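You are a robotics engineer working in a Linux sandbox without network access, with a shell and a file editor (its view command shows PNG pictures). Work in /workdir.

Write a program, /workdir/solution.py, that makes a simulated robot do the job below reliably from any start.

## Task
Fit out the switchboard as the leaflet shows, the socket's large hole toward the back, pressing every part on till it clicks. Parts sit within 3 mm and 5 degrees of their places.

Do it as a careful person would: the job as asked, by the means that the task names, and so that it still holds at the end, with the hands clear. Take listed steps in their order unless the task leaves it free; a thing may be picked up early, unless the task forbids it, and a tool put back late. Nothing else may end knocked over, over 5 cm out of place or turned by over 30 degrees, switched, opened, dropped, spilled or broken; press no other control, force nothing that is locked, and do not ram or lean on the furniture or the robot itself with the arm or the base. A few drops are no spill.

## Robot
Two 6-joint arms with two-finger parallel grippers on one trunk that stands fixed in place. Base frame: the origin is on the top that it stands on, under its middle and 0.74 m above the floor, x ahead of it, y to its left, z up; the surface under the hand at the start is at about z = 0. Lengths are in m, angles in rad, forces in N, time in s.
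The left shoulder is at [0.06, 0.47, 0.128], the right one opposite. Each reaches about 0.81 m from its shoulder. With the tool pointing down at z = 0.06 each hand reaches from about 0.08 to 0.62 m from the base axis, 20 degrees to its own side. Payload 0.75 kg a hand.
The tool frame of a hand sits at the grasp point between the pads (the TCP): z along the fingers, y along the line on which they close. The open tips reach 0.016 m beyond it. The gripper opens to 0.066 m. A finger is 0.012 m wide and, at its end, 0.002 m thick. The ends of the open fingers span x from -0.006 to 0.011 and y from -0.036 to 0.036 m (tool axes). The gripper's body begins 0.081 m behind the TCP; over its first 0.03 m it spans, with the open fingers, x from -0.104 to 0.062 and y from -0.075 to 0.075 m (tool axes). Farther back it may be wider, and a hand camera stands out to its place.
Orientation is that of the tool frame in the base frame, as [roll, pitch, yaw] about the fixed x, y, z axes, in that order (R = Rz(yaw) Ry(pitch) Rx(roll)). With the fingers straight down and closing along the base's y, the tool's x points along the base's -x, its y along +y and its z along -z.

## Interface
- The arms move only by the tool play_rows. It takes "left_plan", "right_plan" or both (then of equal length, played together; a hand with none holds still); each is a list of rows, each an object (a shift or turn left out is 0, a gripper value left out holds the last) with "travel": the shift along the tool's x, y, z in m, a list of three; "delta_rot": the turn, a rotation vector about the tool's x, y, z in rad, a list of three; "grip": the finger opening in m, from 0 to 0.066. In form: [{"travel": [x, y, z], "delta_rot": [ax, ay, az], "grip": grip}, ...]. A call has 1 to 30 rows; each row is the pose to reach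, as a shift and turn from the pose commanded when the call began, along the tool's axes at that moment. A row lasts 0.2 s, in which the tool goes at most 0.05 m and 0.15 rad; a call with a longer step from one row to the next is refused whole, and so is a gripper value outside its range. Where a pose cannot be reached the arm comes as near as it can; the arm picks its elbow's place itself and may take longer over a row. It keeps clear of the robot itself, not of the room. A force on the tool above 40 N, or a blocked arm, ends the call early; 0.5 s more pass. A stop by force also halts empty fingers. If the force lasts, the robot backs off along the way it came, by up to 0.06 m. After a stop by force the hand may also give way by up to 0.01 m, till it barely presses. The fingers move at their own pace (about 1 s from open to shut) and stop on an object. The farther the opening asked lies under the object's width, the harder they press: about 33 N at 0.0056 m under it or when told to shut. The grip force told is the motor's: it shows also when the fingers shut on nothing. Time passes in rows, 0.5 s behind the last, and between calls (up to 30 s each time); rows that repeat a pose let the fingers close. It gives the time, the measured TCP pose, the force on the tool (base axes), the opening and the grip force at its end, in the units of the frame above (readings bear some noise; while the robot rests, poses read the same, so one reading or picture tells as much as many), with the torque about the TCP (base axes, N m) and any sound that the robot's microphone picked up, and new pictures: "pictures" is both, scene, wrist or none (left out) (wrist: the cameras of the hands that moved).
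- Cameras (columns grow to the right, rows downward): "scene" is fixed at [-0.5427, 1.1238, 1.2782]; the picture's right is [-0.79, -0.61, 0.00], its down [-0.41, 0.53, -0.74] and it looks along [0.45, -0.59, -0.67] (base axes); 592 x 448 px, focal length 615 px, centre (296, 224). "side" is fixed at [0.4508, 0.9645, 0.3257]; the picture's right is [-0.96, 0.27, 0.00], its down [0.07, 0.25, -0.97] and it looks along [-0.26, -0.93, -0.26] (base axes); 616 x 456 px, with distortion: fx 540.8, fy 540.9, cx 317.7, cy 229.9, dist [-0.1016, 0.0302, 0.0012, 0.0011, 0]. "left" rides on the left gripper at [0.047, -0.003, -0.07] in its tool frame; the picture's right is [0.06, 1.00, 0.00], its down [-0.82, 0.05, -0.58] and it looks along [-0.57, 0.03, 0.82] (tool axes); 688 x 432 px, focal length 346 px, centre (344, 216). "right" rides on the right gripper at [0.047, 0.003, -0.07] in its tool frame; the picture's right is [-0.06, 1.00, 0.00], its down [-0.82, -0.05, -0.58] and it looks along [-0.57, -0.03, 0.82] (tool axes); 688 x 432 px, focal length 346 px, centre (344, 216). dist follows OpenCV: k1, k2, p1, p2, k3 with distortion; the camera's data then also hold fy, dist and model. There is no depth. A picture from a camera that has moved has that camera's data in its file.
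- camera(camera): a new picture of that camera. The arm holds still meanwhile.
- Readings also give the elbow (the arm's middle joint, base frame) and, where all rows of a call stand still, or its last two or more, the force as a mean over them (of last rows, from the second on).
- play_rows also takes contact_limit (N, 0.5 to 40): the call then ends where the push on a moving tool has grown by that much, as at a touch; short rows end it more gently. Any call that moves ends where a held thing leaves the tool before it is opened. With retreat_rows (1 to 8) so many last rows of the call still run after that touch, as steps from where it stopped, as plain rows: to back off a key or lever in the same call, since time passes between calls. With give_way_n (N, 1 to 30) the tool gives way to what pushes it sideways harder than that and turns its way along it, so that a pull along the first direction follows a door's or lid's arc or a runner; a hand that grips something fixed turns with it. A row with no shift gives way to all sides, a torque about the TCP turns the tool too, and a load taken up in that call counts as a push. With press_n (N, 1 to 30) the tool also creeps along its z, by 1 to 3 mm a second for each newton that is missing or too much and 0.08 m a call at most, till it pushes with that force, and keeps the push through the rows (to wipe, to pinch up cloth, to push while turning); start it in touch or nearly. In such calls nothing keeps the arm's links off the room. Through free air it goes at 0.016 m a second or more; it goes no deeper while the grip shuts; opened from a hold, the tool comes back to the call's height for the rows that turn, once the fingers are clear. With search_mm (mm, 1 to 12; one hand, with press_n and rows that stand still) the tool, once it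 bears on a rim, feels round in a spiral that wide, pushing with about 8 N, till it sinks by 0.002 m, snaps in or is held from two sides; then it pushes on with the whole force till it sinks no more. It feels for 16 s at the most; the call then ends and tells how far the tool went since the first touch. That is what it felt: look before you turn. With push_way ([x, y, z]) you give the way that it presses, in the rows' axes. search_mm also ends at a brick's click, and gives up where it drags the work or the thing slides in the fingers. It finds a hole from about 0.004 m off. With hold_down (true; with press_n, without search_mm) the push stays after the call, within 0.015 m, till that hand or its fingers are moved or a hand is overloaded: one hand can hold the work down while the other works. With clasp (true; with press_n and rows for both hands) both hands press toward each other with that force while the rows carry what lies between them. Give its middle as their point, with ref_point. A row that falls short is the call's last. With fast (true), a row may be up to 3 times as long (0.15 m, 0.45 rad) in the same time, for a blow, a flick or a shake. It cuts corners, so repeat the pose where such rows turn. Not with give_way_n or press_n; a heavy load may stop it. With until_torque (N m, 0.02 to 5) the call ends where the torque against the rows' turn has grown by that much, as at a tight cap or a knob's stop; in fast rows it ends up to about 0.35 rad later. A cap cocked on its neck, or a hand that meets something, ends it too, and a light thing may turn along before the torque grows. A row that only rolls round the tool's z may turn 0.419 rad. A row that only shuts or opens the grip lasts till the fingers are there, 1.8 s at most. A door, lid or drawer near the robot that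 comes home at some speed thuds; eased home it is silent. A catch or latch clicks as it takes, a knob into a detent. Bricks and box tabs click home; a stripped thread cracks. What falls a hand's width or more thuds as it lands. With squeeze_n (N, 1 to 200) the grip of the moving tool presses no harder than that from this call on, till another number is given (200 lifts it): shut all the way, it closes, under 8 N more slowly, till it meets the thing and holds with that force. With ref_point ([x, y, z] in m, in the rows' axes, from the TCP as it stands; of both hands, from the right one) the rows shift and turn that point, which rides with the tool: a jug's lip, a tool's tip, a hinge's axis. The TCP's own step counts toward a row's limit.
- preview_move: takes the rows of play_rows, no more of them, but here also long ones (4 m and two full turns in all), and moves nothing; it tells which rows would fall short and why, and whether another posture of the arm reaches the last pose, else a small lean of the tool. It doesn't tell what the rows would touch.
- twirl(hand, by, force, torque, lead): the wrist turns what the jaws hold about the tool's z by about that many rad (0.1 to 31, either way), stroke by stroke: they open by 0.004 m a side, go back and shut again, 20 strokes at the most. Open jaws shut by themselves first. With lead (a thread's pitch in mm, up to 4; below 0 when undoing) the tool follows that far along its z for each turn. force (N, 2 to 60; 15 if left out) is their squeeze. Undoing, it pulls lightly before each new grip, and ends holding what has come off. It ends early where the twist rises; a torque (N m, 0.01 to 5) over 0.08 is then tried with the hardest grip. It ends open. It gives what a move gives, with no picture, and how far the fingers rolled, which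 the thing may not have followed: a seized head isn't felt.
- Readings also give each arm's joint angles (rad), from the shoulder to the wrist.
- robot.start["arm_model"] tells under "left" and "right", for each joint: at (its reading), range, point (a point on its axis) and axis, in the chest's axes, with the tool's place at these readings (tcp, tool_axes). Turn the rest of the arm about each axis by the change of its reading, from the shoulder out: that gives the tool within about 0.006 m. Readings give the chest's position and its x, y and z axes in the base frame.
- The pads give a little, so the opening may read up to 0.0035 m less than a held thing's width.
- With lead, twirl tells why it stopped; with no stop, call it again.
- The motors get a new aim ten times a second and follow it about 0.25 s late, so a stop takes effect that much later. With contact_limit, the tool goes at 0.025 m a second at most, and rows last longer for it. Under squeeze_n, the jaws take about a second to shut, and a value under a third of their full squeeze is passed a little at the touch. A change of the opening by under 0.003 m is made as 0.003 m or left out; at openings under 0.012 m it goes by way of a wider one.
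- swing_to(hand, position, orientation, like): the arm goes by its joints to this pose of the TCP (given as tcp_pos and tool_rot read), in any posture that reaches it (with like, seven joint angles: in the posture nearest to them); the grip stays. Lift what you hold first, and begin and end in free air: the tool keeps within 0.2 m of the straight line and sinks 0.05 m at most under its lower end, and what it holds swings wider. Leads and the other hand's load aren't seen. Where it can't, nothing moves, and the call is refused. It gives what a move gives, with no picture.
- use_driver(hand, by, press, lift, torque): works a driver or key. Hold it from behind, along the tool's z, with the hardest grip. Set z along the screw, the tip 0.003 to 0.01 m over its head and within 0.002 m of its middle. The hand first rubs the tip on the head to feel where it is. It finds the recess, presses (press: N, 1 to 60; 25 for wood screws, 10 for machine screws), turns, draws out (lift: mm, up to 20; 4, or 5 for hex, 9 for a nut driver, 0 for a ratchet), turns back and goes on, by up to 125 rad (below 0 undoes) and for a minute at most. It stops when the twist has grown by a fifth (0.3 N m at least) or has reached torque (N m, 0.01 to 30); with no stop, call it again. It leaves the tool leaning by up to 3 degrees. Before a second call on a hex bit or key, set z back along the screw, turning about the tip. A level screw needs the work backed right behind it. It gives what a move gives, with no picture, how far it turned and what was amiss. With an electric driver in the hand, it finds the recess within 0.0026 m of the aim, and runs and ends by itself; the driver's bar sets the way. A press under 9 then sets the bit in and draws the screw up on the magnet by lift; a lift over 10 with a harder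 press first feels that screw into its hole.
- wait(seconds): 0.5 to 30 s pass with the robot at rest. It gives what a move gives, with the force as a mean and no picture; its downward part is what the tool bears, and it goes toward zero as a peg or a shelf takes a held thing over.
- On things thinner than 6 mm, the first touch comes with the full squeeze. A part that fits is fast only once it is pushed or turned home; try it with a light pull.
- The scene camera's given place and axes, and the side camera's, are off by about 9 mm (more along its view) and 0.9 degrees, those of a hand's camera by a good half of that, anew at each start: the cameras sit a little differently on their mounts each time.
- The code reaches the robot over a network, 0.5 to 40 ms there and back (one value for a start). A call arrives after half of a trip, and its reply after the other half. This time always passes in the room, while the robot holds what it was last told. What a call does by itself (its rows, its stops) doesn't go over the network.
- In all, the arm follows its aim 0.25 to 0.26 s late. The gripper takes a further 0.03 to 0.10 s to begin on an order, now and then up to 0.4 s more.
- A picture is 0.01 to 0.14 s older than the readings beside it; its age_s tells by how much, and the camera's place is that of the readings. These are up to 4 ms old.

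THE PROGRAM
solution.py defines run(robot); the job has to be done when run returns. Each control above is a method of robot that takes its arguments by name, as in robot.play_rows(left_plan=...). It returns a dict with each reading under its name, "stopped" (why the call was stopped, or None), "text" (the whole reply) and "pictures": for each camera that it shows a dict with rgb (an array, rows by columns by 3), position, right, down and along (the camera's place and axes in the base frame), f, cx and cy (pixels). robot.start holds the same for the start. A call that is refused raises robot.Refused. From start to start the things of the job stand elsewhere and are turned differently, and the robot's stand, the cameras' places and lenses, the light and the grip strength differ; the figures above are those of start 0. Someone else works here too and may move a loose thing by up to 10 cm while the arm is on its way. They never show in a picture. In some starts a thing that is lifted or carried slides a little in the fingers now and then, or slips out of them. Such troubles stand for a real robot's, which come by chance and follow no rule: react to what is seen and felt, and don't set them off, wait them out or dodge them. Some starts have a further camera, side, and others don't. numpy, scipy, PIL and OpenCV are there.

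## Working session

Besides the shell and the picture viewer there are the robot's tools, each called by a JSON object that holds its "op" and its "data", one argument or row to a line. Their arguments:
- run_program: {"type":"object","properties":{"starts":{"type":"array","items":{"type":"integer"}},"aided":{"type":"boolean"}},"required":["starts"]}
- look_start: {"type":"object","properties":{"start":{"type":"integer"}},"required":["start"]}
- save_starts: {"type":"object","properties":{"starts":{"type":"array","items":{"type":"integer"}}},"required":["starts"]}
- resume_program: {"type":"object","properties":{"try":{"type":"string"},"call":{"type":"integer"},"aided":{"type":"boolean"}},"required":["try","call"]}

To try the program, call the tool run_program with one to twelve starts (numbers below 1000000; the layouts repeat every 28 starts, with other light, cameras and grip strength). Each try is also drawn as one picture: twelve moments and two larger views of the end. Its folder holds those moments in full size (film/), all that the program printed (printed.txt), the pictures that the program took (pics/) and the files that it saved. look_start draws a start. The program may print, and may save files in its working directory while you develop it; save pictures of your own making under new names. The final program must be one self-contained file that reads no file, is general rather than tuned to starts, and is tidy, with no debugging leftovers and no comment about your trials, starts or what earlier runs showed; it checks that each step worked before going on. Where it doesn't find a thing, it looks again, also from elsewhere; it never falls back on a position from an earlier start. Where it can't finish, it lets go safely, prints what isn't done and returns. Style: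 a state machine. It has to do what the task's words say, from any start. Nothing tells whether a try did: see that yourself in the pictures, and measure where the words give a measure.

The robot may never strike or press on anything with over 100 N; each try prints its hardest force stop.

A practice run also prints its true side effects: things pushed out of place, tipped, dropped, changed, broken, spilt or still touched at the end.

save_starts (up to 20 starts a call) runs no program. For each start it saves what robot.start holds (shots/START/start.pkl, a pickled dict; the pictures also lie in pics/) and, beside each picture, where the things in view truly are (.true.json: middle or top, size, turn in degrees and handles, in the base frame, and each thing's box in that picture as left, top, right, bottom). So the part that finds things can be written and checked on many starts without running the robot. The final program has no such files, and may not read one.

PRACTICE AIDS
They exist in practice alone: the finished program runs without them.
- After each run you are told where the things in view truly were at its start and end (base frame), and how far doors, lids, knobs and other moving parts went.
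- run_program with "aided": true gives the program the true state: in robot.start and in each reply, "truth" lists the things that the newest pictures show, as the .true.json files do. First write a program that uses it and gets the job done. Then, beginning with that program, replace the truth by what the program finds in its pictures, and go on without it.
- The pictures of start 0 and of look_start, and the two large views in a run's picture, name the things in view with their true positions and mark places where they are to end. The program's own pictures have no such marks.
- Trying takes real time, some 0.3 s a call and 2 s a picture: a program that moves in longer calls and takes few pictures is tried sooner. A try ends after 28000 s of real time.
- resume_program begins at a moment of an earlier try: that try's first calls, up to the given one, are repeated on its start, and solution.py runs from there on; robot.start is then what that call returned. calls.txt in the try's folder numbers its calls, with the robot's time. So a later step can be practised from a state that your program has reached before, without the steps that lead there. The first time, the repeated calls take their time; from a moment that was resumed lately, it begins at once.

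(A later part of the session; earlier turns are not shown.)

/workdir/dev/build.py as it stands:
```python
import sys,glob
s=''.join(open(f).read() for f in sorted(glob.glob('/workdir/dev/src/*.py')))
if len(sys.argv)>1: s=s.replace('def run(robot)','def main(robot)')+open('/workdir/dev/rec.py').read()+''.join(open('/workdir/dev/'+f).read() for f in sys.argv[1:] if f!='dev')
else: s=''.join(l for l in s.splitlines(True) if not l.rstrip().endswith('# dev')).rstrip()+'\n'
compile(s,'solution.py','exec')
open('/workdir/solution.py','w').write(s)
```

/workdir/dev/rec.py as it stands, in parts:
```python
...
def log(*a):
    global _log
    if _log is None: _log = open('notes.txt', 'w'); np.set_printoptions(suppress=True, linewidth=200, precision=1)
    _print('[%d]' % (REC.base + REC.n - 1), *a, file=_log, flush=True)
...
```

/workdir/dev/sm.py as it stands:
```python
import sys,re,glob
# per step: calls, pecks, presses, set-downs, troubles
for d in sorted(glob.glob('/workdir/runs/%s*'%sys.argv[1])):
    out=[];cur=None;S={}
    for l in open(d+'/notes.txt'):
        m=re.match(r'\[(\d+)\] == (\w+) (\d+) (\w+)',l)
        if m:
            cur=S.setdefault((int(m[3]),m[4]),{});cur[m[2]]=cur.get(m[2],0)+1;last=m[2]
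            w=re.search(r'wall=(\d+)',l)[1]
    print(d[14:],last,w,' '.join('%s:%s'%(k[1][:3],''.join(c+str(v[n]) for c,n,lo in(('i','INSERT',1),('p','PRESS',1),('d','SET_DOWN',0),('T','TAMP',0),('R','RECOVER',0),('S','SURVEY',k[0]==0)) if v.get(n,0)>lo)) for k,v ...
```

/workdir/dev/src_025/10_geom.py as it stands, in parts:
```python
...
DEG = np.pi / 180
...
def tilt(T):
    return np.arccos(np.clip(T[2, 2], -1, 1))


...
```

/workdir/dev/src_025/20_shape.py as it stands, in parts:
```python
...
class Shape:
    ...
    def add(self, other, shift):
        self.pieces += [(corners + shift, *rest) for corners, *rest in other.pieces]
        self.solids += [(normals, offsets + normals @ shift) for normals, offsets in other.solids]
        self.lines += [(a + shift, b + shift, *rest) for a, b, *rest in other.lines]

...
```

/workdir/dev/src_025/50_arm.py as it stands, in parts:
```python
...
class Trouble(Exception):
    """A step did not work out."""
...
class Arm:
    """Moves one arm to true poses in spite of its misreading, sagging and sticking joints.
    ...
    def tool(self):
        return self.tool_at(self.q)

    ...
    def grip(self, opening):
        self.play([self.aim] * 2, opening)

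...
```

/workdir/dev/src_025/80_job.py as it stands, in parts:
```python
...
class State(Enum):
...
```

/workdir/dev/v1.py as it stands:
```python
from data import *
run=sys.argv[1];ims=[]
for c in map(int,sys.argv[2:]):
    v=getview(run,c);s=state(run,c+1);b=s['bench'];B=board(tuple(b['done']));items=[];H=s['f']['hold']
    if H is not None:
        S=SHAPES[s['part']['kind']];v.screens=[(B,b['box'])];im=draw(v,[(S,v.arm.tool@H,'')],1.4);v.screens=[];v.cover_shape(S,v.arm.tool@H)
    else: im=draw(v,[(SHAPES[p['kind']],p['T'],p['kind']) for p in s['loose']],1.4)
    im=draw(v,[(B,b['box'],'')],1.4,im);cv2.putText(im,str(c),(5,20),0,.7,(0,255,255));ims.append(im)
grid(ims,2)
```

View /tmp/a.png

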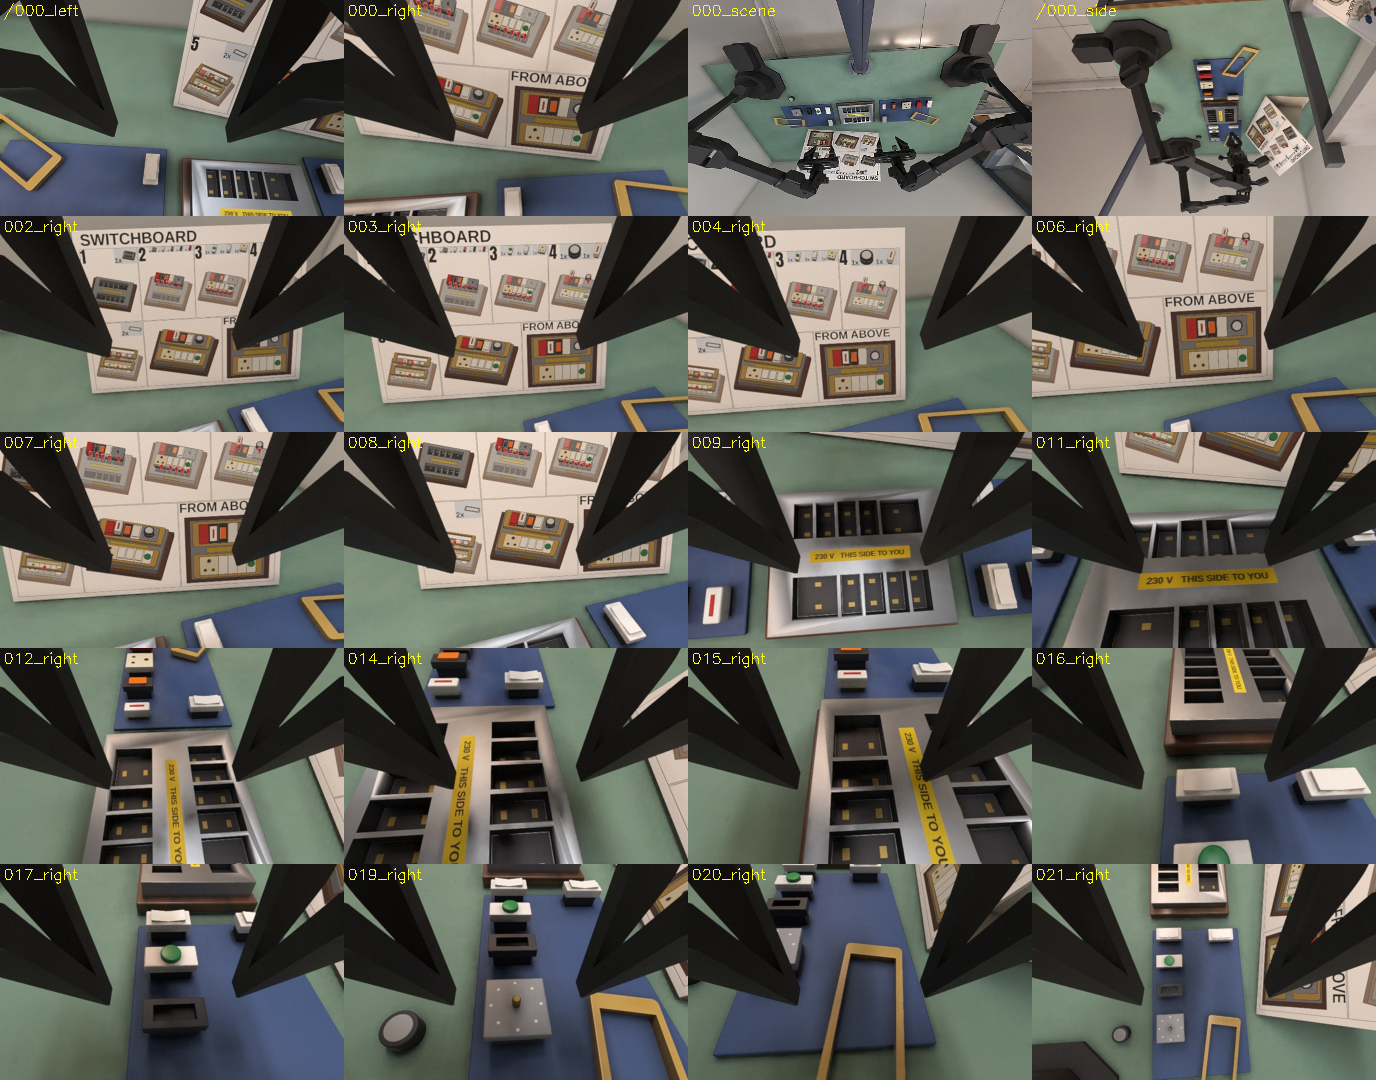

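View /tmp/b.png

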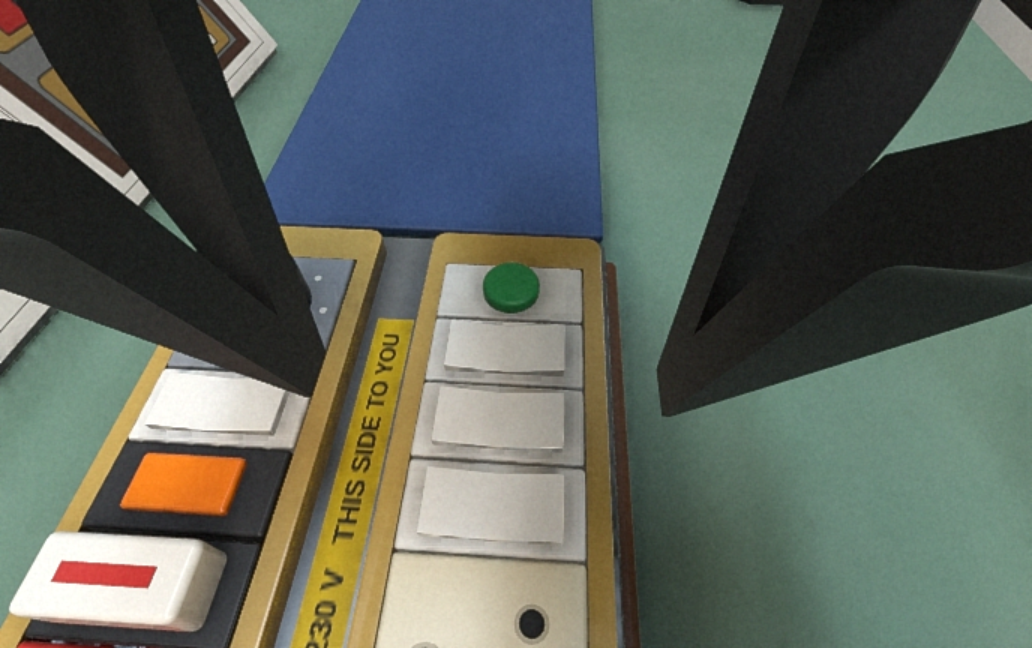

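```bash
cd /workdir/dev; cat drop.py; grep -H -B3 "held thing left" ../runs/0[12]*/notes.txt | grep -E "STOP|==|width" | cut -c1-130 | head -60; python3 sm.py 023
```

```text
_cp = checkpoint; _dropped = set(); _rng = np.random.default_rng(int(time.time() * 1e3) % 100000 + os.getpid())
def checkpoint(f, state):
    if state is State.INSERT and f.step not in _dropped:
        _dropped.add(f.step)
        if _rng.random() < 0.35:
            a = f.arm
            try:
                a.go(moved(a.tool, np.r_[_rng.normal(size=2) * 22, _rng.uniform(0, 12)]))
                a.grip(f.width + 4); a.grip(0); log('   FORCED DROP', f.part.kind, a.opening)
            except Trouble as e: log('   drop', e)
    _cp(f, state)
../runs/019_start8/notes.txt-[267]    width 43.7 45.0
../runs/019_start8/notes.txt:[268]    STOP stopped in row 6 (left hand): the held thing left the tool; the commanded pose is now t
../runs/019_start8/notes.txt-[316] == CARRY 6 switch left t=576 wall=1011
../runs/019_start8/notes.txt-[317] == SET_DOWN 6 switch left t=0 wall=1012
../runs/019_start8/notes.txt:[318]    STOP stopped in row 4 (left hand): the held thing left the tool; the commanded pose is now t
../runs/023_start16/notes.txt-[695]    width 44.0 45.0
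../runs/023_start16/notes.txt:[696]    STOP stopped in row 6 (right hand): the held thing left the tool; the commanded pose is now
../runs/023_start16/notes.txt-[1204] == CARRY 4 regulator right t=2432 wall=2882
../runs/023_start16/notes.txt-[1205] == ALIGN 4 regulator right t=0 wall=2883
../runs/023_start16/notes.txt:[1206]    STOP stopped in row 5 (right hand): the held thing left the tool; the commanded pose is no
../runs/024_start10/notes.txt-[164]    width 44.2 45.0
../runs/024_start10/notes.txt:[165]    STOP stopped in row 5 (right hand): the held thing left the tool; the commanded pose is now
../runs/024_start21/notes.txt-[94] == SET_DOWN 0 main left t=0 wall=258
../runs/024_start21/notes.txt:[96]    STOP stopped in row 18 (left hand): the held thing left the tool; the commanded pose is now 
../runs/025_start35/notes.txt-[286]    width 43.8 45.0
../runs/025_start35/notes.txt:[287]    STOP stopped in row 7 (right hand): the held thing left the tool; the commanded pose is now
../runs/025_start35/notes.txt-[309]    width 43.8 45.0
../runs/025_start35/notes.txt:[310]    STOP stopped in row 5 (right hand): the held thing left the tool; the commanded pose is now
023_start14 FINISH 2050 mai:R1 bas:i3 neo:i36d3R3 swi:i2R1 reg:i3R1 soc:i2 swi:i2d2 swi:i2d2R7 swi:R16S2
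023_start16 FINISH 3173 mai:d2 bas:i2R1 neo: swi:i4R6 reg:i120d11R13
023_start17 FINISH 1650 mai:i7d2R1 bas:i4R1 neo:i3 swi: reg:i2R1 soc: swi:d2R22
023_start18 FINISH 1302 mai:i2d1R1 bas:i2d1R1 neo: swi: reg: soc: swi:i2 swi: swi:d2 bel:i2 kno: car:i3d1 fra: fra:i2R1
023_start19 FINISH 1860 mai:d1 bas: neo:i10R1 swi: reg:i2d2R1 soc: swi:i2d2R1 swi:i2R1 swi:d2 bel: kno: car: fra:i7T1 fra:R13S2
023_start22 FINISH 1356 mai:R2 bas: neo: swi:d1 reg:i2R1 soc:i3 swi:i2R1 swi:i4 swi:i2R1 bel: kno: car:i11d1R1 fra: fra:
023_start24 FINISH 1370 mai: bas: neo:i2d2R1 swi:i2d1R8 reg:R16S2
023_start26 FINISH 2110 mai:d1 bas: neo: swi:i4d2R1 reg:i2R1 soc:i2R1 swi:i2d2R1 swi: swi:i2d4R5 bel:i7 kno:R20S1
```

```bash
cd /workdir/dev; cat > drop2.py <<'E'
_cp = checkpoint; _dropped = set(); _rng = np.random.default_rng(int(time.time() * 1e3) % 100000 + os.getpid()); _armed = []
def _drop(f):
    a = f.arm; a.grip(f.width + 4); a.grip(0); log('   FORCED DROP', f.part.kind, a.opening, a.tool[:3, 3], 'tilt %.0f' % (tilt(a.tool @ f.hold) / DEG))
def checkpoint(f, state):
    _armed.clear()
    if state is State.CARRY and f.step not in _dropped and _rng.random() < 0.25:
        _dropped.add(f.step); _drop(f)
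    elif state in (State.ALIGN, State.SET_DOWN) and f.step not in _dropped and _rng.random() < 0.25:
        _dropped.add(f.step); _armed.append(f)
    _cp(f, state)
_follow = Arm.follow
def follow(a, path, grip=None):
    if _armed:
        f = _armed.pop(); _follow(a, path[:max(1, int(len(path) * _rng.uniform(0.1, 0.85)))], grip); _drop(f); raise Trouble('dropped')
    _follow(a, path, grip)
Arm.follow = follow
E
python3 build.py drop2.py
```

```text
(no output)
```

{"op": "run_program", "data": {
  "starts": [44,45,46,48,50,51,52,54],
  "aided": true
}}

```text
start 44: the program ran to its end; ended at 1901 s after 1083 calls; force stops 0; side effects: none; picture: runs/026_start44/film.png
truly, at the start (base frame, m): switchboard box middle [0.293, 0.007, 0.019], turned -90.0 degrees; red main switch middle [0.273, 0.327, 0.017], turned 101.0 degrees; black fuse base middle [0.253, -0.239, 0.019], turned -90.0 degrees; orange neon indicator middle [0.253, 0.203, 0.02], turned -90.0 degrees; white switch module middle [0.253, -0.137, 0.02], turned -90.0 degrees; grey fan regulator middle [0.25, -0.416, 0.018], turned -15.0 degrees; three pin socket module middle [0.253, 0.267, 0.019], turned -90.0 degrees; white switch module middle [0.233, 0.391, 0.017], turned -100.0 degrees; white switch module middle [0.348, 0.155, 0.02], turned -90.0 degrees; white switch module middle [0.4, -0.173, 0.015], turned -29.0 degrees; green bell push middle [0.402, -0.232, 0.015], turned -26.0 degrees; china fuse carrier middle [0.253, 0.153, 0.017], turned -90.0 degrees; black regulator knob middle [0.171, -0.403, 0.008], turned -81.0 degrees; gold cover frame middle [0.35, 0.297, 0.011], turned -90.0 degrees; gold cover frame middle [0.399, -0.34, 0.01], turned 0.0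 degrees; switchboard leaflet middle [0.528, 0.134, 0.133], turned -83.0 degrees
truly, at the end (base frame, m): switchboard box middle [0.293, 0.007, 0.019], turned -90.0 degrees; red main switch middle [0.331, 0.063, 0.037], turned -90.0 degrees; black fuse base middle [0.331, 0.041, 0.036], turned 90.0 degrees; orange neon indicator middle [0.331, 0.018, 0.037], turned 90.0 degrees; white switch module middle [0.331, -0.004, 0.037], turned -90.0 degrees; grey fan regulator middle [0.331, -0.038, 0.041], turned -90.0 degrees; three pin socket module middle [0.255, 0.052, 0.036], turned -90.0 degrees; white switch module middle [0.255, 0.018, 0.037], turned 90.0 degrees; white switch module middle [0.255, -0.004, 0.037], turned 90.0 degrees; white switch module middle [0.255, -0.027, 0.037], turned -90.0 degrees; green bell push middle [0.255, -0.049, 0.038], turned -90.0 degrees; china fuse carrier middle [0.331, 0.041, 0.051], turned 90.0 degrees; black regulator knob middle [0.331, -0.038, 0.056], turned 168.0 degrees; gold cover frame middle [0.255, 0.007, 0.043], turned -90.0 degrees; gold cover frame middle [0.331, 0.007, 0.043], turned -90.0 degrees; left module board middle [0.303, 0.267, 0.003], turned -90.0 degrees
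step 1: the main has left the fingers
step 1: the left arm was stopped
step 1: no main is in sight
step 4: the switch has left the fingers
step 5: dropped
step 5: the right arm was stopped
step 6: from near by, that is the switch
step 6: from near by, that is the switch
step 6: from near by, that is the bell
step 6: from near by, that is the switch
step 6: the left arm was stopped
step 7: the switch has left the fingers
step 8: the switch has left the fingers
step 9: the switch has left the fingers
step 11: the knob has left the fingers
step 12: the carrier has left the fingers
step 14: dropped
the switchboard is fitted out

start 45: the program ran to its end; ended at 1590 s after 952 calls; force stops 0; side effects: none; picture: runs/026_start45/film.png
truly, at the start (base frame, m): switchboard box middle [0.297, 0.016, 0.019], turned -90.0 degrees; red main switch middle [0.231, 0.346, 0.017], turned -39.0 degrees; black fuse base middle [0.256, -0.23, 0.019], turned -90.0 degrees; orange neon indicator middle [0.258, 0.212, 0.02], turned -90.0 degrees; white switch module middle [0.257, -0.128, 0.02], turned -90.0 degrees; grey fan regulator middle [0.106, -0.266, 0.018], turned 91.0 degrees; three pin socket module middle [0.289, 0.352, 0.019], turned -96.0 degrees; white switch module middle [0.284, 0.409, 0.017], turned -93.0 degrees; white switch module middle [0.353, 0.164, 0.02], turned -90.0 degrees; white switch module middle [0.352, -0.132, 0.02], turned -90.0 degrees; green bell push middle [0.257, -0.179, 0.021], turned -90.0 degrees; china fuse carrier middle [0.258, 0.162, 0.017], turned -90.0 degrees; black regulator knob middle [0.126, -0.352, 0.008], turned -162.0 degrees; gold cover frame middle [0.355, 0.306, 0.011], turned -90.0 degrees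; gold cover frame middle [0.353, -0.274, 0.011], turned -90.0 degrees; left module board middle [0.308, 0.276, 0.003], turned -90.0 degrees
truly, at the end (base frame, m): switchboard box middle [0.297, 0.016, 0.019], turned -90.0 degrees; red main switch middle [0.335, 0.072, 0.037], turned 90.0 degrees; black fuse base middle [0.335, 0.05, 0.036], turned -90.0 degrees; orange neon indicator middle [0.335, 0.027, 0.037], turned 90.0 degrees; white switch module middle [0.259, -0.017, 0.037], turned 90.0 degrees; grey fan regulator middle [0.335, -0.029, 0.041], turned -90.0 degrees; three pin socket module middle [0.259, 0.061, 0.036], turned -90.0 degrees; white switch module middle [0.26, 0.028, 0.038], turned -90.0 degrees; white switch module middle [0.259, 0.005, 0.037], turned -90.0 degrees; white switch module middle [0.335, 0.005, 0.038], turned -90.0 degrees; green bell push middle [0.259, -0.04, 0.038], turned -90.0 degrees; china fuse carrier middle [0.336, 0.05, 0.051], turned -90.0 degrees; black regulator knob middle [0.335, -0.029, 0.056], turned -23.0 degrees; gold cover frame middle [0.259, 0.016, 0.043], turned -90.0 degrees; gold cover frame middle [0.335, 0.016, 0.043], turned 90.0 degrees; left module board middle [0.308, 0.276, 0.003], turned -90.0 degrees
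step 1: the main does not lie as it seemed to
step 1: the main is not where it was seen
step 2: dropped
step 5: the regulator has left the fingers
step 6: the socket has left the fingers
step 7: the switch has left the fingers
step 8: dropped
step 10: the bell has left the fingers
step 13: dropped
step 14: the frame has left the fingers
the switchboard is fitted out

start 46: the program ran to its end; ended at 1505 s after 920 calls; force stops 3, the hardest at 42 N; side effects: none; picture: runs/026_start46/film.png
truly, at the start (base frame, m): switchboard box middle [0.293, 0.007, 0.019], turned -90.0 degrees; red main switch middle [0.253, 0.331, 0.02], turned -90.0 degrees; black fuse base middle [0.253, -0.239, 0.019], turned -90.0 degrees; orange neon indicator middle [0.253, 0.203, 0.02], turned -90.0 degrees; white switch module middle [0.253, -0.137, 0.02], turned -90.0 degrees; grey fan regulator middle [0.185, -0.374, 0.018], turned 45.0 degrees; three pin socket module middle [0.253, 0.267, 0.019], turned -90.0 degrees; white switch module middle [0.253, 0.383, 0.02], turned -90.0 degrees; white switch module middle [0.348, 0.155, 0.02], turned -90.0 degrees; white switch module middle [0.404, -0.145, 0.014], turned -13.0 degrees; green bell push middle [0.253, -0.188, 0.021], turned -90.0 degrees; china fuse carrier middle [0.203, 0.393, 0.008], turned 177.0 degrees; black regulator knob middle [0.13, -0.268, 0.008], turned 138.0 degrees; gold cover frame middle [0.379, 0.389, 0.01], turned 16.0 degrees; gold cover frame middle [0.35, -0.283, 0.011], turned -90.0 degrees; left module board middle [0.303, 0.267, 0.003], turned -90.0 degrees
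truly, at the end (base frame, m): switchboard box middle [0.293, 0.007, 0.019], turned -90.0 degrees; red main switch middle [0.331, 0.063, 0.037], turned -90.0 degrees; black fuse base middle [0.331, 0.041, 0.036], turned 90.0 degrees; orange neon indicator middle [0.331, 0.018, 0.037], turned -90.0 degrees; white switch module middle [0.331, -0.004, 0.037], turned 90.0 degrees; grey fan regulator middle [0.331, -0.038, 0.041], turned -90.0 degrees; three pin socket module middle [0.255, 0.052, 0.036], turned -90.0 degrees; white switch module middle [0.255, 0.018, 0.037], turned -90.0 degrees; white switch module middle [0.255, -0.004, 0.037], turned -90.0 degrees; white switch module middle [0.255, -0.027, 0.037], turned 90.0 degrees; green bell push middle [0.255, -0.049, 0.038], turned -90.0 degrees; china fuse carrier middle [0.331, 0.041, 0.051], turned -90.0 degrees; black regulator knob middle [0.331, -0.038, 0.056], turned -14.0 degrees; gold cover frame middle [0.255, 0.007, 0.043], turned -90.0 degrees; gold cover frame middle [0.331, 0.007, 0.043], turned 90.0 degrees; left module board middle [0.303, 0.269, 0.003], turned -90.0 degrees
step 2: the base has left the fingers
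step 6: dropped
step 7: dropped
step 9: the switch is not where it was seen
step 9: the switch has left the fingers
step 12: no carrier is in sight
step 12: the left arm was stopped
step 12: the left arm was stopped
step 12: the left arm was stopped
step 12: dropped
step 13: dropped
the switchboard is fitted out

start 48: the program ran to its end; ended at 1226 s after 781 calls; force stops 0; side effects: none; picture: runs/026_start48/film.png
truly, at the start (base frame, m): switchboard box middle [0.293, -0.043, 0.019], turned -90.0 degrees; red main switch middle [0.253, 0.281, 0.02], turned -90.0 degrees; black fuse base middle [0.253, -0.289, 0.019], turned -90.0 degrees; orange neon indicator middle [0.253, 0.153, 0.02], turned -90.0 degrees; white switch module middle [0.253, -0.187, 0.02], turned -90.0 degrees; grey fan regulator middle [0.253, -0.352, 0.024], turned -90.0 degrees; three pin socket module middle [0.253, 0.217, 0.019], turned -90.0 degrees; white switch module middle [0.253, 0.333, 0.02], turned -90.0 degrees; white switch module middle [0.348, 0.105, 0.02], turned -90.0 degrees; white switch module middle [0.348, -0.191, 0.02], turned -90.0 degrees; green bell push middle [0.253, -0.238, 0.021], turned -90.0 degrees; china fuse carrier middle [0.253, 0.103, 0.017], turned -90.0 degrees; black regulator knob middle [0.166, -0.359, 0.008], turned -123.0 degrees; gold cover frame middle [0.372, 0.333, 0.01], turned 62.0 degrees; gold cover frame middle [0.333, -0.421, 0.011], turned 80.0 degrees; switchboard leaflet middle [0.539, -0.149, 0.133], turned -100.0 degrees
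truly, at the end (base frame, m): switchboard box middle [0.293, -0.043, 0.019], turned -90.0 degrees; red main switch middle [0.331, 0.014, 0.037], turned 90.0 degrees; black fuse base middle [0.331, -0.009, 0.036], turned 90.0 degrees; orange neon indicator middle [0.331, -0.031, 0.038], turned 90.0 degrees; white switch module middle [0.331, -0.054, 0.037], turned 90.0 degrees; grey fan regulator middle [0.331, -0.088, 0.041], turned -90.0 degrees; three pin socket module middle [0.255, 0.002, 0.036], turned -90.0 degrees; white switch module middle [0.255, -0.032, 0.037], turned -90.0 degrees; white switch module middle [0.255, -0.054, 0.037], turned 90.0 degrees; white switch module middle [0.255, -0.076, 0.037], turned -90.0 degrees; green bell push middle [0.255, -0.099, 0.038], turned -90.0 degrees; china fuse carrier middle [0.331, -0.009, 0.052], turned 90.0 degrees; black regulator knob middle [0.331, -0.088, 0.056], turned 104.0 degrees; gold cover frame middle [0.255, -0.043, 0.043], turned -90.0 degrees; gold cover frame middle [0.331, -0.043, 0.043], turned -90.0 degrees; right module board middle [0.301, -0.302, 0.003], turned -91.0 degrees
step 1: dropped
step 2: the base has left the fingers
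step 6: the socket has left the fingers
step 7: dropped
step 9: the switch has left the fingers
step 14: dropped
the switchboard is fitted out

start 50: the program ran to its end; ended at 1133 s after 705 calls; force stops 0; side effects: none; picture: runs/026_start50/film.png
truly, at the start (base frame, m): switchboard box middle [0.293, -0.043, 0.019], turned -90.0 degrees; red main switch middle [0.253, 0.281, 0.02], turned -90.0 degrees; black fuse base middle [0.253, -0.289, 0.019], turned -90.0 degrees; orange neon indicator middle [0.253, 0.153, 0.02], turned -90.0 degrees; white switch module middle [0.253, -0.187, 0.02], turned -90.0 degrees; grey fan regulator middle [0.226, -0.381, 0.024], turned -66.0 degrees; three pin socket module middle [0.253, 0.217, 0.019], turned -90.0 degrees; white switch module middle [0.226, 0.359, 0.015], turned 107.0 degrees; white switch module middle [0.348, 0.105, 0.02], turned -90.0 degrees; white switch module middle [0.405, -0.169, 0.012], turned -7.0 degrees; green bell push middle [0.253, -0.238, 0.021], turned -90.0 degrees; china fuse carrier middle [0.253, 0.103, 0.017], turned -90.0 degrees; black regulator knob middle [0.241, -0.446, 0.011], turned -109.0 degrees; gold cover frame middle [0.35, 0.247, 0.011], turned -90.0 degrees; gold cover frame middle [0.372, -0.429, 0.009], turned 179.0 degrees; switchboard leaflet middle [0.572, 0.029, 0.133], turned -85.0 degrees
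truly, at the end (base frame, m): switchboard box middle [0.293, -0.043, 0.019], turned -90.0 degrees; red main switch middle [0.33, 0.014, 0.037], turned 90.0 degrees; black fuse base middle [0.331, -0.009, 0.036], turned 90.0 degrees; orange neon indicator middle [0.331, -0.031, 0.037], turned 90.0 degrees; white switch module middle [0.255, -0.076, 0.037], turned -90.0 degrees; grey fan regulator middle [0.331, -0.087, 0.041], turned -90.0 degrees; three pin socket module middle [0.255, 0.002, 0.036], turned -90.0 degrees; white switch module middle [0.255, -0.031, 0.038], turned 90.0 degrees; white switch module middle [0.255, -0.054, 0.037], turned -90.0 degrees; white switch module middle [0.331, -0.054, 0.038], turned 90.0 degrees; green bell push middle [0.255, -0.099, 0.038], turned -90.0 degrees; china fuse carrier middle [0.331, -0.009, 0.051], turned 90.0 degrees; black regulator knob middle [0.331, -0.087, 0.056], turned 69.0 degrees; gold cover frame middle [0.255, -0.043, 0.043], turned 90.0 degrees; gold cover frame middle [0.331, -0.042, 0.043], turned 90.0 degrees; right module board middle [0.303, -0.303, 0.003], turned -90.0 degrees
step 2: the base has left the fingers
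step 6: the socket has left the fingers
step 10: dropped
the switchboard is fitted out

start 51: the program ran to its end; ended at 1552 s after 752 calls; force stops 0; side effects: none; picture: runs/026_start51/film.png
truly, at the start (base frame, m): switchboard box middle [0.293, 0.007, 0.019], turned -90.0 degrees; red main switch middle [0.2, 0.365, 0.011], turned 180.0 degrees; black fuse base middle [0.319, -0.416, 0.011], turned -92.0 degrees; orange neon indicator middle [0.253, 0.203, 0.02], turned -90.0 degrees; white switch module middle [0.253, -0.137, 0.02], turned -90.0 degrees; grey fan regulator middle [0.179, -0.272, 0.018], turned 111.0 degrees; three pin socket module middle [0.253, 0.267, 0.019], turned -90.0 degrees; white switch module middle [0.251, 0.328, 0.017], turned -129.0 degrees; white switch module middle [0.348, 0.155, 0.02], turned -90.0 degrees; white switch module middle [0.402, -0.148, 0.012], turned 2.0 degrees; green bell push middle [0.253, -0.188, 0.021], turned -90.0 degrees; china fuse carrier middle [0.253, 0.153, 0.017], turned -90.0 degrees; black regulator knob middle [0.162, -0.378, 0.008], turned 127.0 degrees; gold cover frame middle [0.39, 0.358, 0.01], turned 20.0 degrees; gold cover frame middle [0.35, -0.283, 0.011], turned -90.0 degrees; right module board middle [0.303, -0.253, 0.003], turned -90.0 degrees
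truly, at the end (base frame, m): switchboard box middle [0.293, 0.007, 0.019], turned -90.0 degrees; red main switch middle [0.331, 0.063, 0.038], turned 90.0 degrees; black fuse base middle [0.331, 0.041, 0.036], turned 90.0 degrees; orange neon indicator middle [0.331, 0.018, 0.038], turned 90.0 degrees; white switch module middle [0.27, -0.141, 0.02], turned 165.0 degrees; grey fan regulator middle [0.331, -0.038, 0.041], turned 90.0 degrees; three pin socket module middle [0.255, 0.052, 0.036], turned -90.0 degrees; white switch module middle [0.331, -0.004, 0.037], turned 90.0 degrees; white switch module middle [0.255, 0.018, 0.037], turned 90.0 degrees; white switch module middle [0.374, -0.148, 0.02], turned -177.0 degrees; green bell push middle [0.253, -0.188, 0.021], turned -90.0 degrees; china fuse carrier middle [0.253, 0.153, 0.017], turned -90.0 degrees; black regulator knob middle [0.162, -0.378, 0.008], turned 127.0 degrees; gold cover frame middle [0.39, 0.358, 0.01], turned 20.0 degrees; gold cover frame middle [0.35, -0.283, 0.011], turned -90.0 degrees; left module board middle [0.303, 0.267, 0.003], turned -90.0 degrees
step 1: the socket is not where it was seen
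step 1: no main is in sight
step 2: dropped
step 4: dropped
step 4: no grip on the switch leads to its place
step 4: no grip on the switch leads to its place
step 5: the regulator has left the fingers
step 6: the socket has left the fingers
step 7: the switch has left the fingers
step 8: the switch has left the fingers
step 8: no grip on the switch leads to its place
step 8: no grip on the switch leads to its place
step 8: no grip on the switch leads to its place
step 8: no grip on the switch leads to its place
step 8: no grip on the switch leads to its place
step 8: no grip on the switch leads to its place
step 8: no grip on the switch leads to its place
step 8: no grip on the switch leads to its place
step 8: no switch is in sight
step 8: no grip on the switch leads to its place
step 8: no grip on the switch leads to its place
step 8: no grip on the switch leads to its place
step 8: no grip on the switch leads to its place
step 8: no grip on the switch leads to its place
step 8: no grip on the switch leads to its place
step 8: no grip on the switch leads to its place
step 8: no grip on the switch leads to its place
step 8: no switch is in sight
not done: switch, switch, bell, knob, carrier, frame, frame

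start 52: the program ran to its end; ended at 1214 s after 659 calls; force stops 0; side effects: none; picture: runs/026_start52/film.png
truly, at the start (base frame, m): switchboard box middle [0.293, 0.007, 0.019], turned -90.0 degrees; red main switch middle [0.253, 0.331, 0.02], turned -90.0 degrees; black fuse base middle [0.253, -0.239, 0.019], turned -90.0 degrees; orange neon indicator middle [0.253, 0.203, 0.02], turned -90.0 degrees; white switch module middle [0.253, -0.137, 0.02], turned -90.0 degrees; grey fan regulator middle [0.201, -0.293, 0.021], turned -106.0 degrees; three pin socket module middle [0.253, 0.267, 0.019], turned -90.0 degrees; white switch module middle [0.253, 0.383, 0.02], turned -90.0 degrees; white switch module middle [0.348, 0.155, 0.02], turned -90.0 degrees; white switch module middle [0.386, -0.149, 0.017], turned 108.0 degrees; green bell push middle [0.253, -0.188, 0.021], turned -90.0 degrees; china fuse carrier middle [0.253, 0.153, 0.017], turned -90.0 degrees; black regulator knob middle [0.164, -0.39, 0.008], turned 171.0 degrees; gold cover frame middle [0.382, 0.4, 0.008], turned 156.0 degrees; gold cover frame middle [0.37, -0.347, 0.011], turned 0.0 degrees; right module board middle [0.303, -0.253, 0.003], turned -90.0 degrees
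truly, at the end (base frame, m): switchboard box middle [0.293, 0.007, 0.019], turned -90.0 degrees; red main switch middle [0.331, 0.063, 0.037], turned 90.0 degrees; black fuse base middle [0.331, 0.041, 0.036], turned 90.0 degrees; orange neon indicator middle [0.331, 0.018, 0.037], turned 90.0 degrees; white switch module middle [0.331, -0.004, 0.037], turned 90.0 degrees; grey fan regulator middle [0.331, -0.038, 0.041], turned 90.0 degrees; three pin socket module middle [0.255, 0.052, 0.036], turned -90.0 degrees; white switch module middle [0.255, 0.018, 0.038], turned -90.0 degrees; white switch module middle [0.255, -0.004, 0.038], turned 90.0 degrees; white switch module middle [0.255, -0.027, 0.037], turned -90.0 degrees; green bell push middle [0.255, -0.049, 0.038], turned -90.0 degrees; china fuse carrier middle [0.253, 0.153, 0.017], turned -90.0 degrees; black regulator knob middle [0.098, -0.458, 0.008], turned 172.0 degrees; gold cover frame middle [0.382, 0.4, 0.008], turned 156.0 degrees; gold cover frame middle [0.37, -0.347, 0.011], turned 0.0 degrees; left module board middle [0.303, 0.267, 0.003], turned -90.0 degrees
step 11: the fingers did not close on the knob as they should
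step 11: the knob is not where it was seen
step 11: no knob is in sight
step 11: the knob is not where it was seen
step 11: from near by, that is the carrier
step 11: the carrier is not where it was seen
step 11: the carrier is not where it was seen
step 11: no knob is in sight
step 11: the knob is not where it was seen
step 11: no knob is in sight
step 11: no knob is in sight
step 11: no knob is in sight
not done: knob, carrier, frame, frame

start 54: the program ran to its end; ended at 3093 s after 1539 calls; force stops 0; side effects: none; picture: runs/026_start54/film.png
truly, at the start (base frame, m): switchboard box middle [0.293, 0.007, 0.019], turned -90.0 degrees; red main switch middle [0.245, 0.332, 0.017], turned 57.0 degrees; black fuse base middle [0.253, -0.239, 0.019], turned -90.0 degrees; orange neon indicator middle [0.253, 0.203, 0.02], turned -90.0 degrees; white switch module middle [0.253, -0.137, 0.02], turned -90.0 degrees; grey fan regulator middle [0.135, -0.267, 0.018], turned -145.0 degrees; three pin socket module middle [0.253, 0.267, 0.019], turned -90.0 degrees; white switch module middle [0.206, 0.414, 0.011], turned -30.0 degrees; white switch module middle [0.348, 0.155, 0.02], turned -90.0 degrees; white switch module middle [0.384, -0.146, 0.017], turned 149.0 degrees; green bell push middle [0.253, -0.188, 0.021], turned -90.0 degrees; china fuse carrier middle [0.293, 0.416, 0.011], turned 90.0 degrees; black regulator knob middle [0.292, -0.421, 0.008], turned -32.0 degrees; gold cover frame middle [0.35, 0.297, 0.011], turned -90.0 degrees; gold cover frame middle [0.4, -0.365, 0.01], turned -54.0 degrees; left module board middle [0.303, 0.267, 0.003], turned -90.0 degrees
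truly, at the end (base frame, m): switchboard box middle [0.293, 0.007, 0.019], turned -90.0 degrees; red main switch middle [0.331, 0.063, 0.038], turned 90.0 degrees; black fuse base middle [0.331, 0.041, 0.036], turned -90.0 degrees; orange neon indicator middle [0.331, 0.018, 0.037], turned -90.0 degrees; white switch module middle [0.255, -0.004, 0.037], turned -91.0 degrees; grey fan regulator middle [0.33, -0.038, 0.041], turned -90.0 degrees; three pin socket module middle [0.255, 0.052, 0.036], turned -90.0 degrees; white switch module middle [0.255, -0.027, 0.037], turned 90.0 degrees; white switch module middle [0.255, 0.018, 0.038], turned -90.0 degrees; white switch module middle [0.331, -0.004, 0.037], turned 90.0 degrees; green bell push middle [0.254, -0.049, 0.038], turned -90.0 degrees; china fuse carrier middle [0.331, 0.041, 0.051], turned 90.0 degrees; black regulator knob middle [0.33, -0.038, 0.056], turned -128.0 degrees; gold cover frame middle [0.324, 0.154, 0.034], turned -98.0 degrees; gold cover frame middle [0.331, 0.007, 0.043], turned 90.0 degrees; left module board middle [0.309, 0.264, 0.003], turned -90.0 degrees
step 1: the main has left the fingers
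step 2: dropped
step 2: the base is not where it was seen
step 2: from near by, that is the switch
step 2: no base is in sight
step 3: dropped
step 4: dropped
step 5: dropped
step 5: the regulator is not where it was seen
step 5: the regulator is not where it was seen
step 5: the regulator does not lie as it seemed to
step 6: dropped
step 8: dropped
step 9: dropped
step 11: the knob has left the fingers
step 12: dropped
step 12: no carrier is in sight
step 12: the fingers do not get down beside the carrier
step 12: the fingers do not get down beside the carrier
step 12: the fingers do not get down beside the carrier
step 12: the fingers do not get down beside the carrier
step 12: no grip on the carrier leads to its place
step 12: the carrier is not where it was seen
step 12: the carrier is not where it was seen
step 12: the carrier does not lie as it seemed to
step 12: no grip on the carrier leads to its place
step 12: the fingers do not get down beside the carrier
step 14: dropped
step 14: no frame is in sight
step 14: the frame is not where it was seen
step 14: no frame is in sight
step 14: no frame is in sight
step 14: no frame is in sight
step 14: the frame is not where it was seen
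step 14: no frame is in sight
step 14: the frame is not where it was seen
step 14: no frame is in sight
not done: frame
```

```bash
cd /workdir/dev; cat > nv.sh <<'E'
#!/bin/bash
# nv.sh RUN FROM TO : notes between calls
awk -v a=$2 -v b=$3 '/^\[[0-9]+\]/{c=substr($1,2)+0} c>=a&&c<=b' /workdir/runs/$1/notes.txt | grep -vE "^(left|right)_(tool|wrist|moment|opening|gripper|elbow|tcp|joint)|find_box" | cut -c1-${4:-200}
E
chmod +x nv.sh; grep -n "did not close" ../runs/026_start52/notes.txt; ./nv.sh 026_start52 455 490; cat q34.py
```

```text
367:[458] TROUBLE the fingers did not close on the knob as they should
[456]    at grasp [-0.3 -0.3  0.4 -0.2  0.   0.1] 42.0
[457]    width 0.0 28.0
[458] TROUBLE the fingers did not close on the knob as they should
[458] == RECOVER 10 knob right t=745 wall=863
[460] == CHOOSE 10 knob right t=748 wall=865
[460] == INSPECT 10 knob right t=748 wall=865
[463]    examine
[463]    nothing None
[463] TROUBLE the knob is not where it was seen
[463] == RECOVER 10 knob right t=0 wall=868
[465] == SEARCH 10 knob right t=754 wall=870
[472]    loose frame(373,-349 t1 0.50) frame(388,401 t4 0.64) carrier(255,152 t7 0.60)
[472] == CHOOSE 10 knob right t=0 wall=881
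[472] == SURVEY 10 knob right t=0 wall=881
from data import *
run=sys.argv[1];name=sys.argv[2];L=getlog(run);last=None
for c,(n,k,r) in L.items():
    for t in r.get('truth',[]):
        if name in t['name']:
            p=np.array(t['centre'])*1e3
            if last is None or np.linalg.norm(p-last)>2.5: print(c,p,t['tilt'],t['yaw'])
            last=p
```

```bash
cd /workdir/dev; ./nv.sh 026_start52 444 457; ./nv.sh 026_start52 472 700 | grep -vE "   box|==" | head -50; python3 q34.py 026_start52 knob; python3 v1.py 026_start52 449 453 463 467
```

```text
[445] == VERIFY 9 bell right t=724 wall=844
[447]    box [ 0.1 -0.2  0.5 -0.1 -0.1 -0.1] 0.88
[447]    seated [ 0.2  0.6 -1.4 -0.3 -0.1  0. ] 0.88 | true bell [-3.4 -0.  -0.1] t0 y-90
[447] == CHOOSE 9 bell right t=0 wall=847
[447] == INSPECT 10 knob right t=0 wall=847
[450]    examine knob t86 3394 0.47; knob t74 7315 0.54; knob t60 9393 0.53; knob t0 44153 0.92;
[450]    close knob [ 166.1 -389.9    7. ] tilt 0 share 0.82 met 0.92 | true knob [-2.1 -0.1  1. ] t0 y171
[450] == PLAN 10 knob right t=0 wall=853
[450]    plan cost 9.3 (here 3.8, direct 9.3)
[451] == PICK 10 knob right t=736 wall=857
[453]    second look [ 0.2  0.6 -0.4  0.   0.  -0. ] 0.97
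[456]    at grasp [-0.3 -0.3  0.4 -0.2  0.   0.1] 42.0
[457]    width 0.0 28.0
[472]    loose frame(373,-349 t1 0.50) frame(388,401 t4 0.64) carrier(255,152 t7 0.60)
[500]    sheet [480.  50.] -6.0 0.47609922
[500]    loose frame(385,402 t4 0.60) frame(374,-348 t1 0.56) carrier(255,154 t7 0.54) knob(29,-37 t70 0.33) carrier(297,-339 t11 0.37) knob(25,39 t70 0.30)
[504]    examine
[504]    nothing None
[504] TROUBLE the knob is not where it was seen
[516]    loose frame(385,402 t4 0.60) frame(374,-348 t1 0.56) carrier(255,154 t7 0.54) carrier(30,43 t90 0.38) carrier(297,-339 t11 0.37)
[521]    examine carrier t0 38427 0.99;
[521]    close carrier [256.2 152.   16.5] tilt 0 share 0.62 met 0.99 | true carrier [-3.2  1.   0.5] t0 y-90
[521] TROUBLE from near by, that is the carrier
[527]    examine
[527]    nothing None
[527] TROUBLE the carrier is not where it was seen
[534]    examine
[534]    nothing None
[534] TROUBLE the carrier is not where it was seen
[563]    sheet [480.  50.] -6.0 0.47037634
[563]    loose frame(384,402 t4 0.59) frame(373,-347 t4 0.53) carrier(257,148 t8 0.61) knob(22,45 t78 0.31)
[566]    examine
[566]    nothing None
[566] TROUBLE the knob is not where it was seen
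[577]    loose frame(384,402 t4 0.59) frame(373,-347 t4 0.53) carrier(257,148 t8 0.61)
[580]    strays []
[582]    strays []
[584]    strays []
[612]    sheet [480.  50.] -6.0 0.47158676
[612]    loose frame(373,-349 t2 0.51) frame(384,402 t4 0.60) carrier(256,153 t0 0.55)
[615]    strays []
[617]    strays []
[619]    strays []
[648]    sheet [480.  50.] -6.0 0.4722135
[648]    loose frame(385,403 t4 0.61) frame(375,-346 t4 0.45) carrier(258,151 t4 0.55)
[651]    strays []
[653]    strays []
[655]    strays []
0 [ 164. -390.    8.] 0 171.0
454 [ 161. -393.    8.] 0 171.0
455 [  98. -458.    8.] 0 172.0Traceback (most recent call last):
  File "/workdir/dev/v1.py", line 4, in <module>
    v=getview(run,c);s=state(run,c+1);b=s['bench'];B=board(tuple(b['done']));items=[];H=s['f']['hold']
  File "/workdir/dev/data.py", line 53, in getview
    n,k,r=getlog(run)[call];h=k['camera'];s=state(run,call);a=Arm.__new__(Arm);vars(a).update(s['arms'][h=='right']);a.note(reading(run,call))
                              ~^^^^^^^^^^
KeyError: 'camera'
```

```bash
cd /workdir/dev; grep -n "no grip" ../runs/026_start51/notes.txt | head -5; grep -n "FORCED" ../runs/026_start51/notes.txt; ./nv.sh 026_start51 40 130 420| grep -vE "   box|hold|push|near"; cat p3.py
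```

```text
247:[365] TROUBLE no grip on the switch leads to its place
254:[370] TROUBLE no grip on the switch leads to its place
474:[643] TROUBLE no grip on the switch leads to its place
481:[648] TROUBLE no grip on the switch leads to its place
488:[653] TROUBLE no grip on the switch leads to its place
122:[203]    FORCED DROP base 0.0 [ 112.6 -160.9   72.6] tilt 47
236:[352]    FORCED DROP switch 0.0 [275.1 -95.1 109.1] tilt 1
317:[454]    FORCED DROP regulator 0.0 [ 178.8 -267.6   84.3] tilt 1
367:[517]    FORCED DROP socket 0.0 [323.  241.9  91.4] tilt 1
415:[572]    FORCED DROP switch 0.0 [349.  155.   92.7] tilt 0
462:[629]    FORCED DROP switch 0.0 [ 389.1 -147.7   76. ] tilt 77
[43]    errors [[-18.9  -1.8  -7.4  19.2  19.8 -23.9   0.2   2.4   2.8]
 [ 24.8  -4.3  -4.8 -68.4   2.7  18.8  -0.6   2.2   3.5]] 1.1935732497757108
[43] == SURVEY 0 main right t=0 wall=108
[70]    sheet [485. -65.] 10.0 0.48529032
[70]    loose frame(350,-280 t0 0.62) socket(250,267 t0 0.82) frame(384,358 t2 0.47) regulator(178,-270 t4 0.81) switch(248,328 t84 0.80) switch(256,-142 t0 0.71) switch(349,153 t4 0.80) neon(251,202 t4 0.53) switch(402,-147 t84 0.72) base(319,-411 t83 0.46) bell(253,-184 t7 0.76) socket(252,290 t95 0.36) knob(162,-374 t11 0.79) carrier(252,153 t8 0.63)
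[70] == SEARCH_BOX 0 main left t=0 wall=184
[72]    strays []
[74]    strays []
[76]    strays []
[76] == CHOOSE 0 main left t=0 wall=205
[76] == INSPECT 0 main left t=0 wall=205
[80]    examine
[80]    nothing None
[80] TROUBLE the socket is not where it was seen
[80] == RECOVER 0 main left t=0 wall=213
[82] == CHOOSE 0 main left t=189 wall=216
[82] == SURVEY 0 main left t=189 wall=216
[110]    sheet [485. -70.] 10.0 0.47405106
[110]    loose frame(352,-282 t1 0.60) frame(388,360 t2 0.58) socket(323,243 t7 0.82) regulator(177,-270 t0 0.64) base(319,-410 t67 0.74) switch(248,328 t88 0.69) switch(348,158 t12 0.85) switch(404,-146 t84 0.81) switch(252,-131 t0 0.70) bell(253,-183 t0 0.66) neon(252,201 t4 0.60) carrier(253,153 t3 0.57) main(199,363 t70 0.25) knob(161,-375 t15 0.25)
[110] == CHOOSE 0 main right t=0 wall=286
[110] == INSPECT 0 main right t=0 wall=286
[114]    examine knob t85 6483 0.71; main t0 3596 0.46; knob t85 5936 0.66; main t12 5670 0.52; main t26 9662 0.50; main t79 61645 0.90; main t74 57014 0.78;
[114]    close main [197.8 366.   11.4] tilt 79 share 0.72 met 0.90 | true main [ 2.2 -1.  -0.4] t84 y180
[114] == PLAN 0 main left t=0 wall=303
[114]    plan cost 25.7 (here 7.0, direct inf)
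[115] == PICK 0 main left t=282 wall=324
[117]    second look [ 0.2 -0.4 -0.5 -1.2  2.  -0.4] 0.93
[120]    at grasp [-0.1 -0.2  0.1 -0.2 -0.   0.1] 59.0
[121]    width 43.9 45.0
[122] == CARRY 0 main left t=292 wall=334
[123] == SET_DOWN 0 main left t=0 wall=335
[128]    put down [-0.7 -0.9  2.2 -0.1 -0.7 -0.4] [-0.2  4.  10.1]
from p1 import *
class A(Arm):
    def __init__(s,name): s.name=name;s.side=1 if name=='left' else -1;s.shoulder=np.array([60,470.*s.side,128]);s.errors=USUAL_ERRORS;s.opening=66
ARMS=[A('left'),A('right')]
def world(l,rng):
    b=Bench([a.shoulder for a in ARMS]);ts=TR[l];t=[t for t in ts if t['name']=='switchboard box'][0]
    b.box=pose(np.array(t['centre'])*1e3+(0,0,19),rot(Z*t['yaw']*DEG));b.sheet=b.box@pose((0,140,-38),rot(Z*np.pi/2))@SHEET_LEAN
    b.ground[0]=1;b.ground[1]=0;L=carry(inv(b.box),MAP*1.)
    on=(abs(abs(L[...,0])-261)<135)&(abs(L[...,1]-10)<85);b.ground[0][on]=0;b.ground[1][on]=1
    for t in ts:
        if t['name'] in NAMES:
            k,T=tpose(t);b.loose.append(Sighting(k,T,1,1))
            d=b.loose[-1].middle[0]+28-b.sheet[0,3]
            if d>0 and abs(T[1,3])<230: b.sheet[0,3]+=d
    return b
if __name__=='__main__':
  for l in map(int,sys.argv[1:]) if len(sys.argv)>1 else sorted(TR):
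    b=world(l,None);out=[];t0=time.time()
    for step,(kind,seat) in enumerate(LEAFLET):
        c=sorted([p for p in b.loose if p.kind==kind],key=lambda p:-p.T[1,3])
        if not c: out.append(kind+':absent');b.done.append(step);continue
        rest=sorted([s for s in range(step,14) if LEAFLET[s][0]==kind],key=lambda s:tuple(LEAFLET[s][1][:2,3]))
        part=c[min(rest.index(step),len(c)-1)];txt=''
        try:
          for n in range(5):
            P=Planner(b,ARMS,part,step,[]);arm,g=P.first_grip();T,seated=P.destination(arm,g)
            rm=min(arm.room_at(T@g.T,g.width+6),arm.room_at(part.T@g.T,g.width+6),arm.room_at(arm.above(part.T@g.T,45),g.width+6))
            cl=lambda T:P.obstacles.clearance(T@g.T,hand_points(g.width+6));ln=lambda T:np.arccos(-(T@g.T)[2,2])/DEG
            if n or not seated or g.seating>1 or cl(part.T)<2 or rm<.1: txt+=' r%.2f'%rm+'%s%s(%.0f c%.0f>%.0f%s)'%(arm.name[0],'!' if g.cost else '',ln(part.T),cl(part.T),ln(T),'' if seated else ' @%d,%d t%.0f'%(T[0,3],T[1,3],tilt(T)/DEG))
            if seated: break
            part.T=T
        except Trouble as e: txt+=' FAIL '+str(e)[:12]
        if txt: out.append(f'{step}{kind[:4]}'+txt)
        b.loose.remove(part);b.done.append(step)
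    print(l,'%.0fs'%(time.time()-t0),' | '.join(out),flush=True)
```

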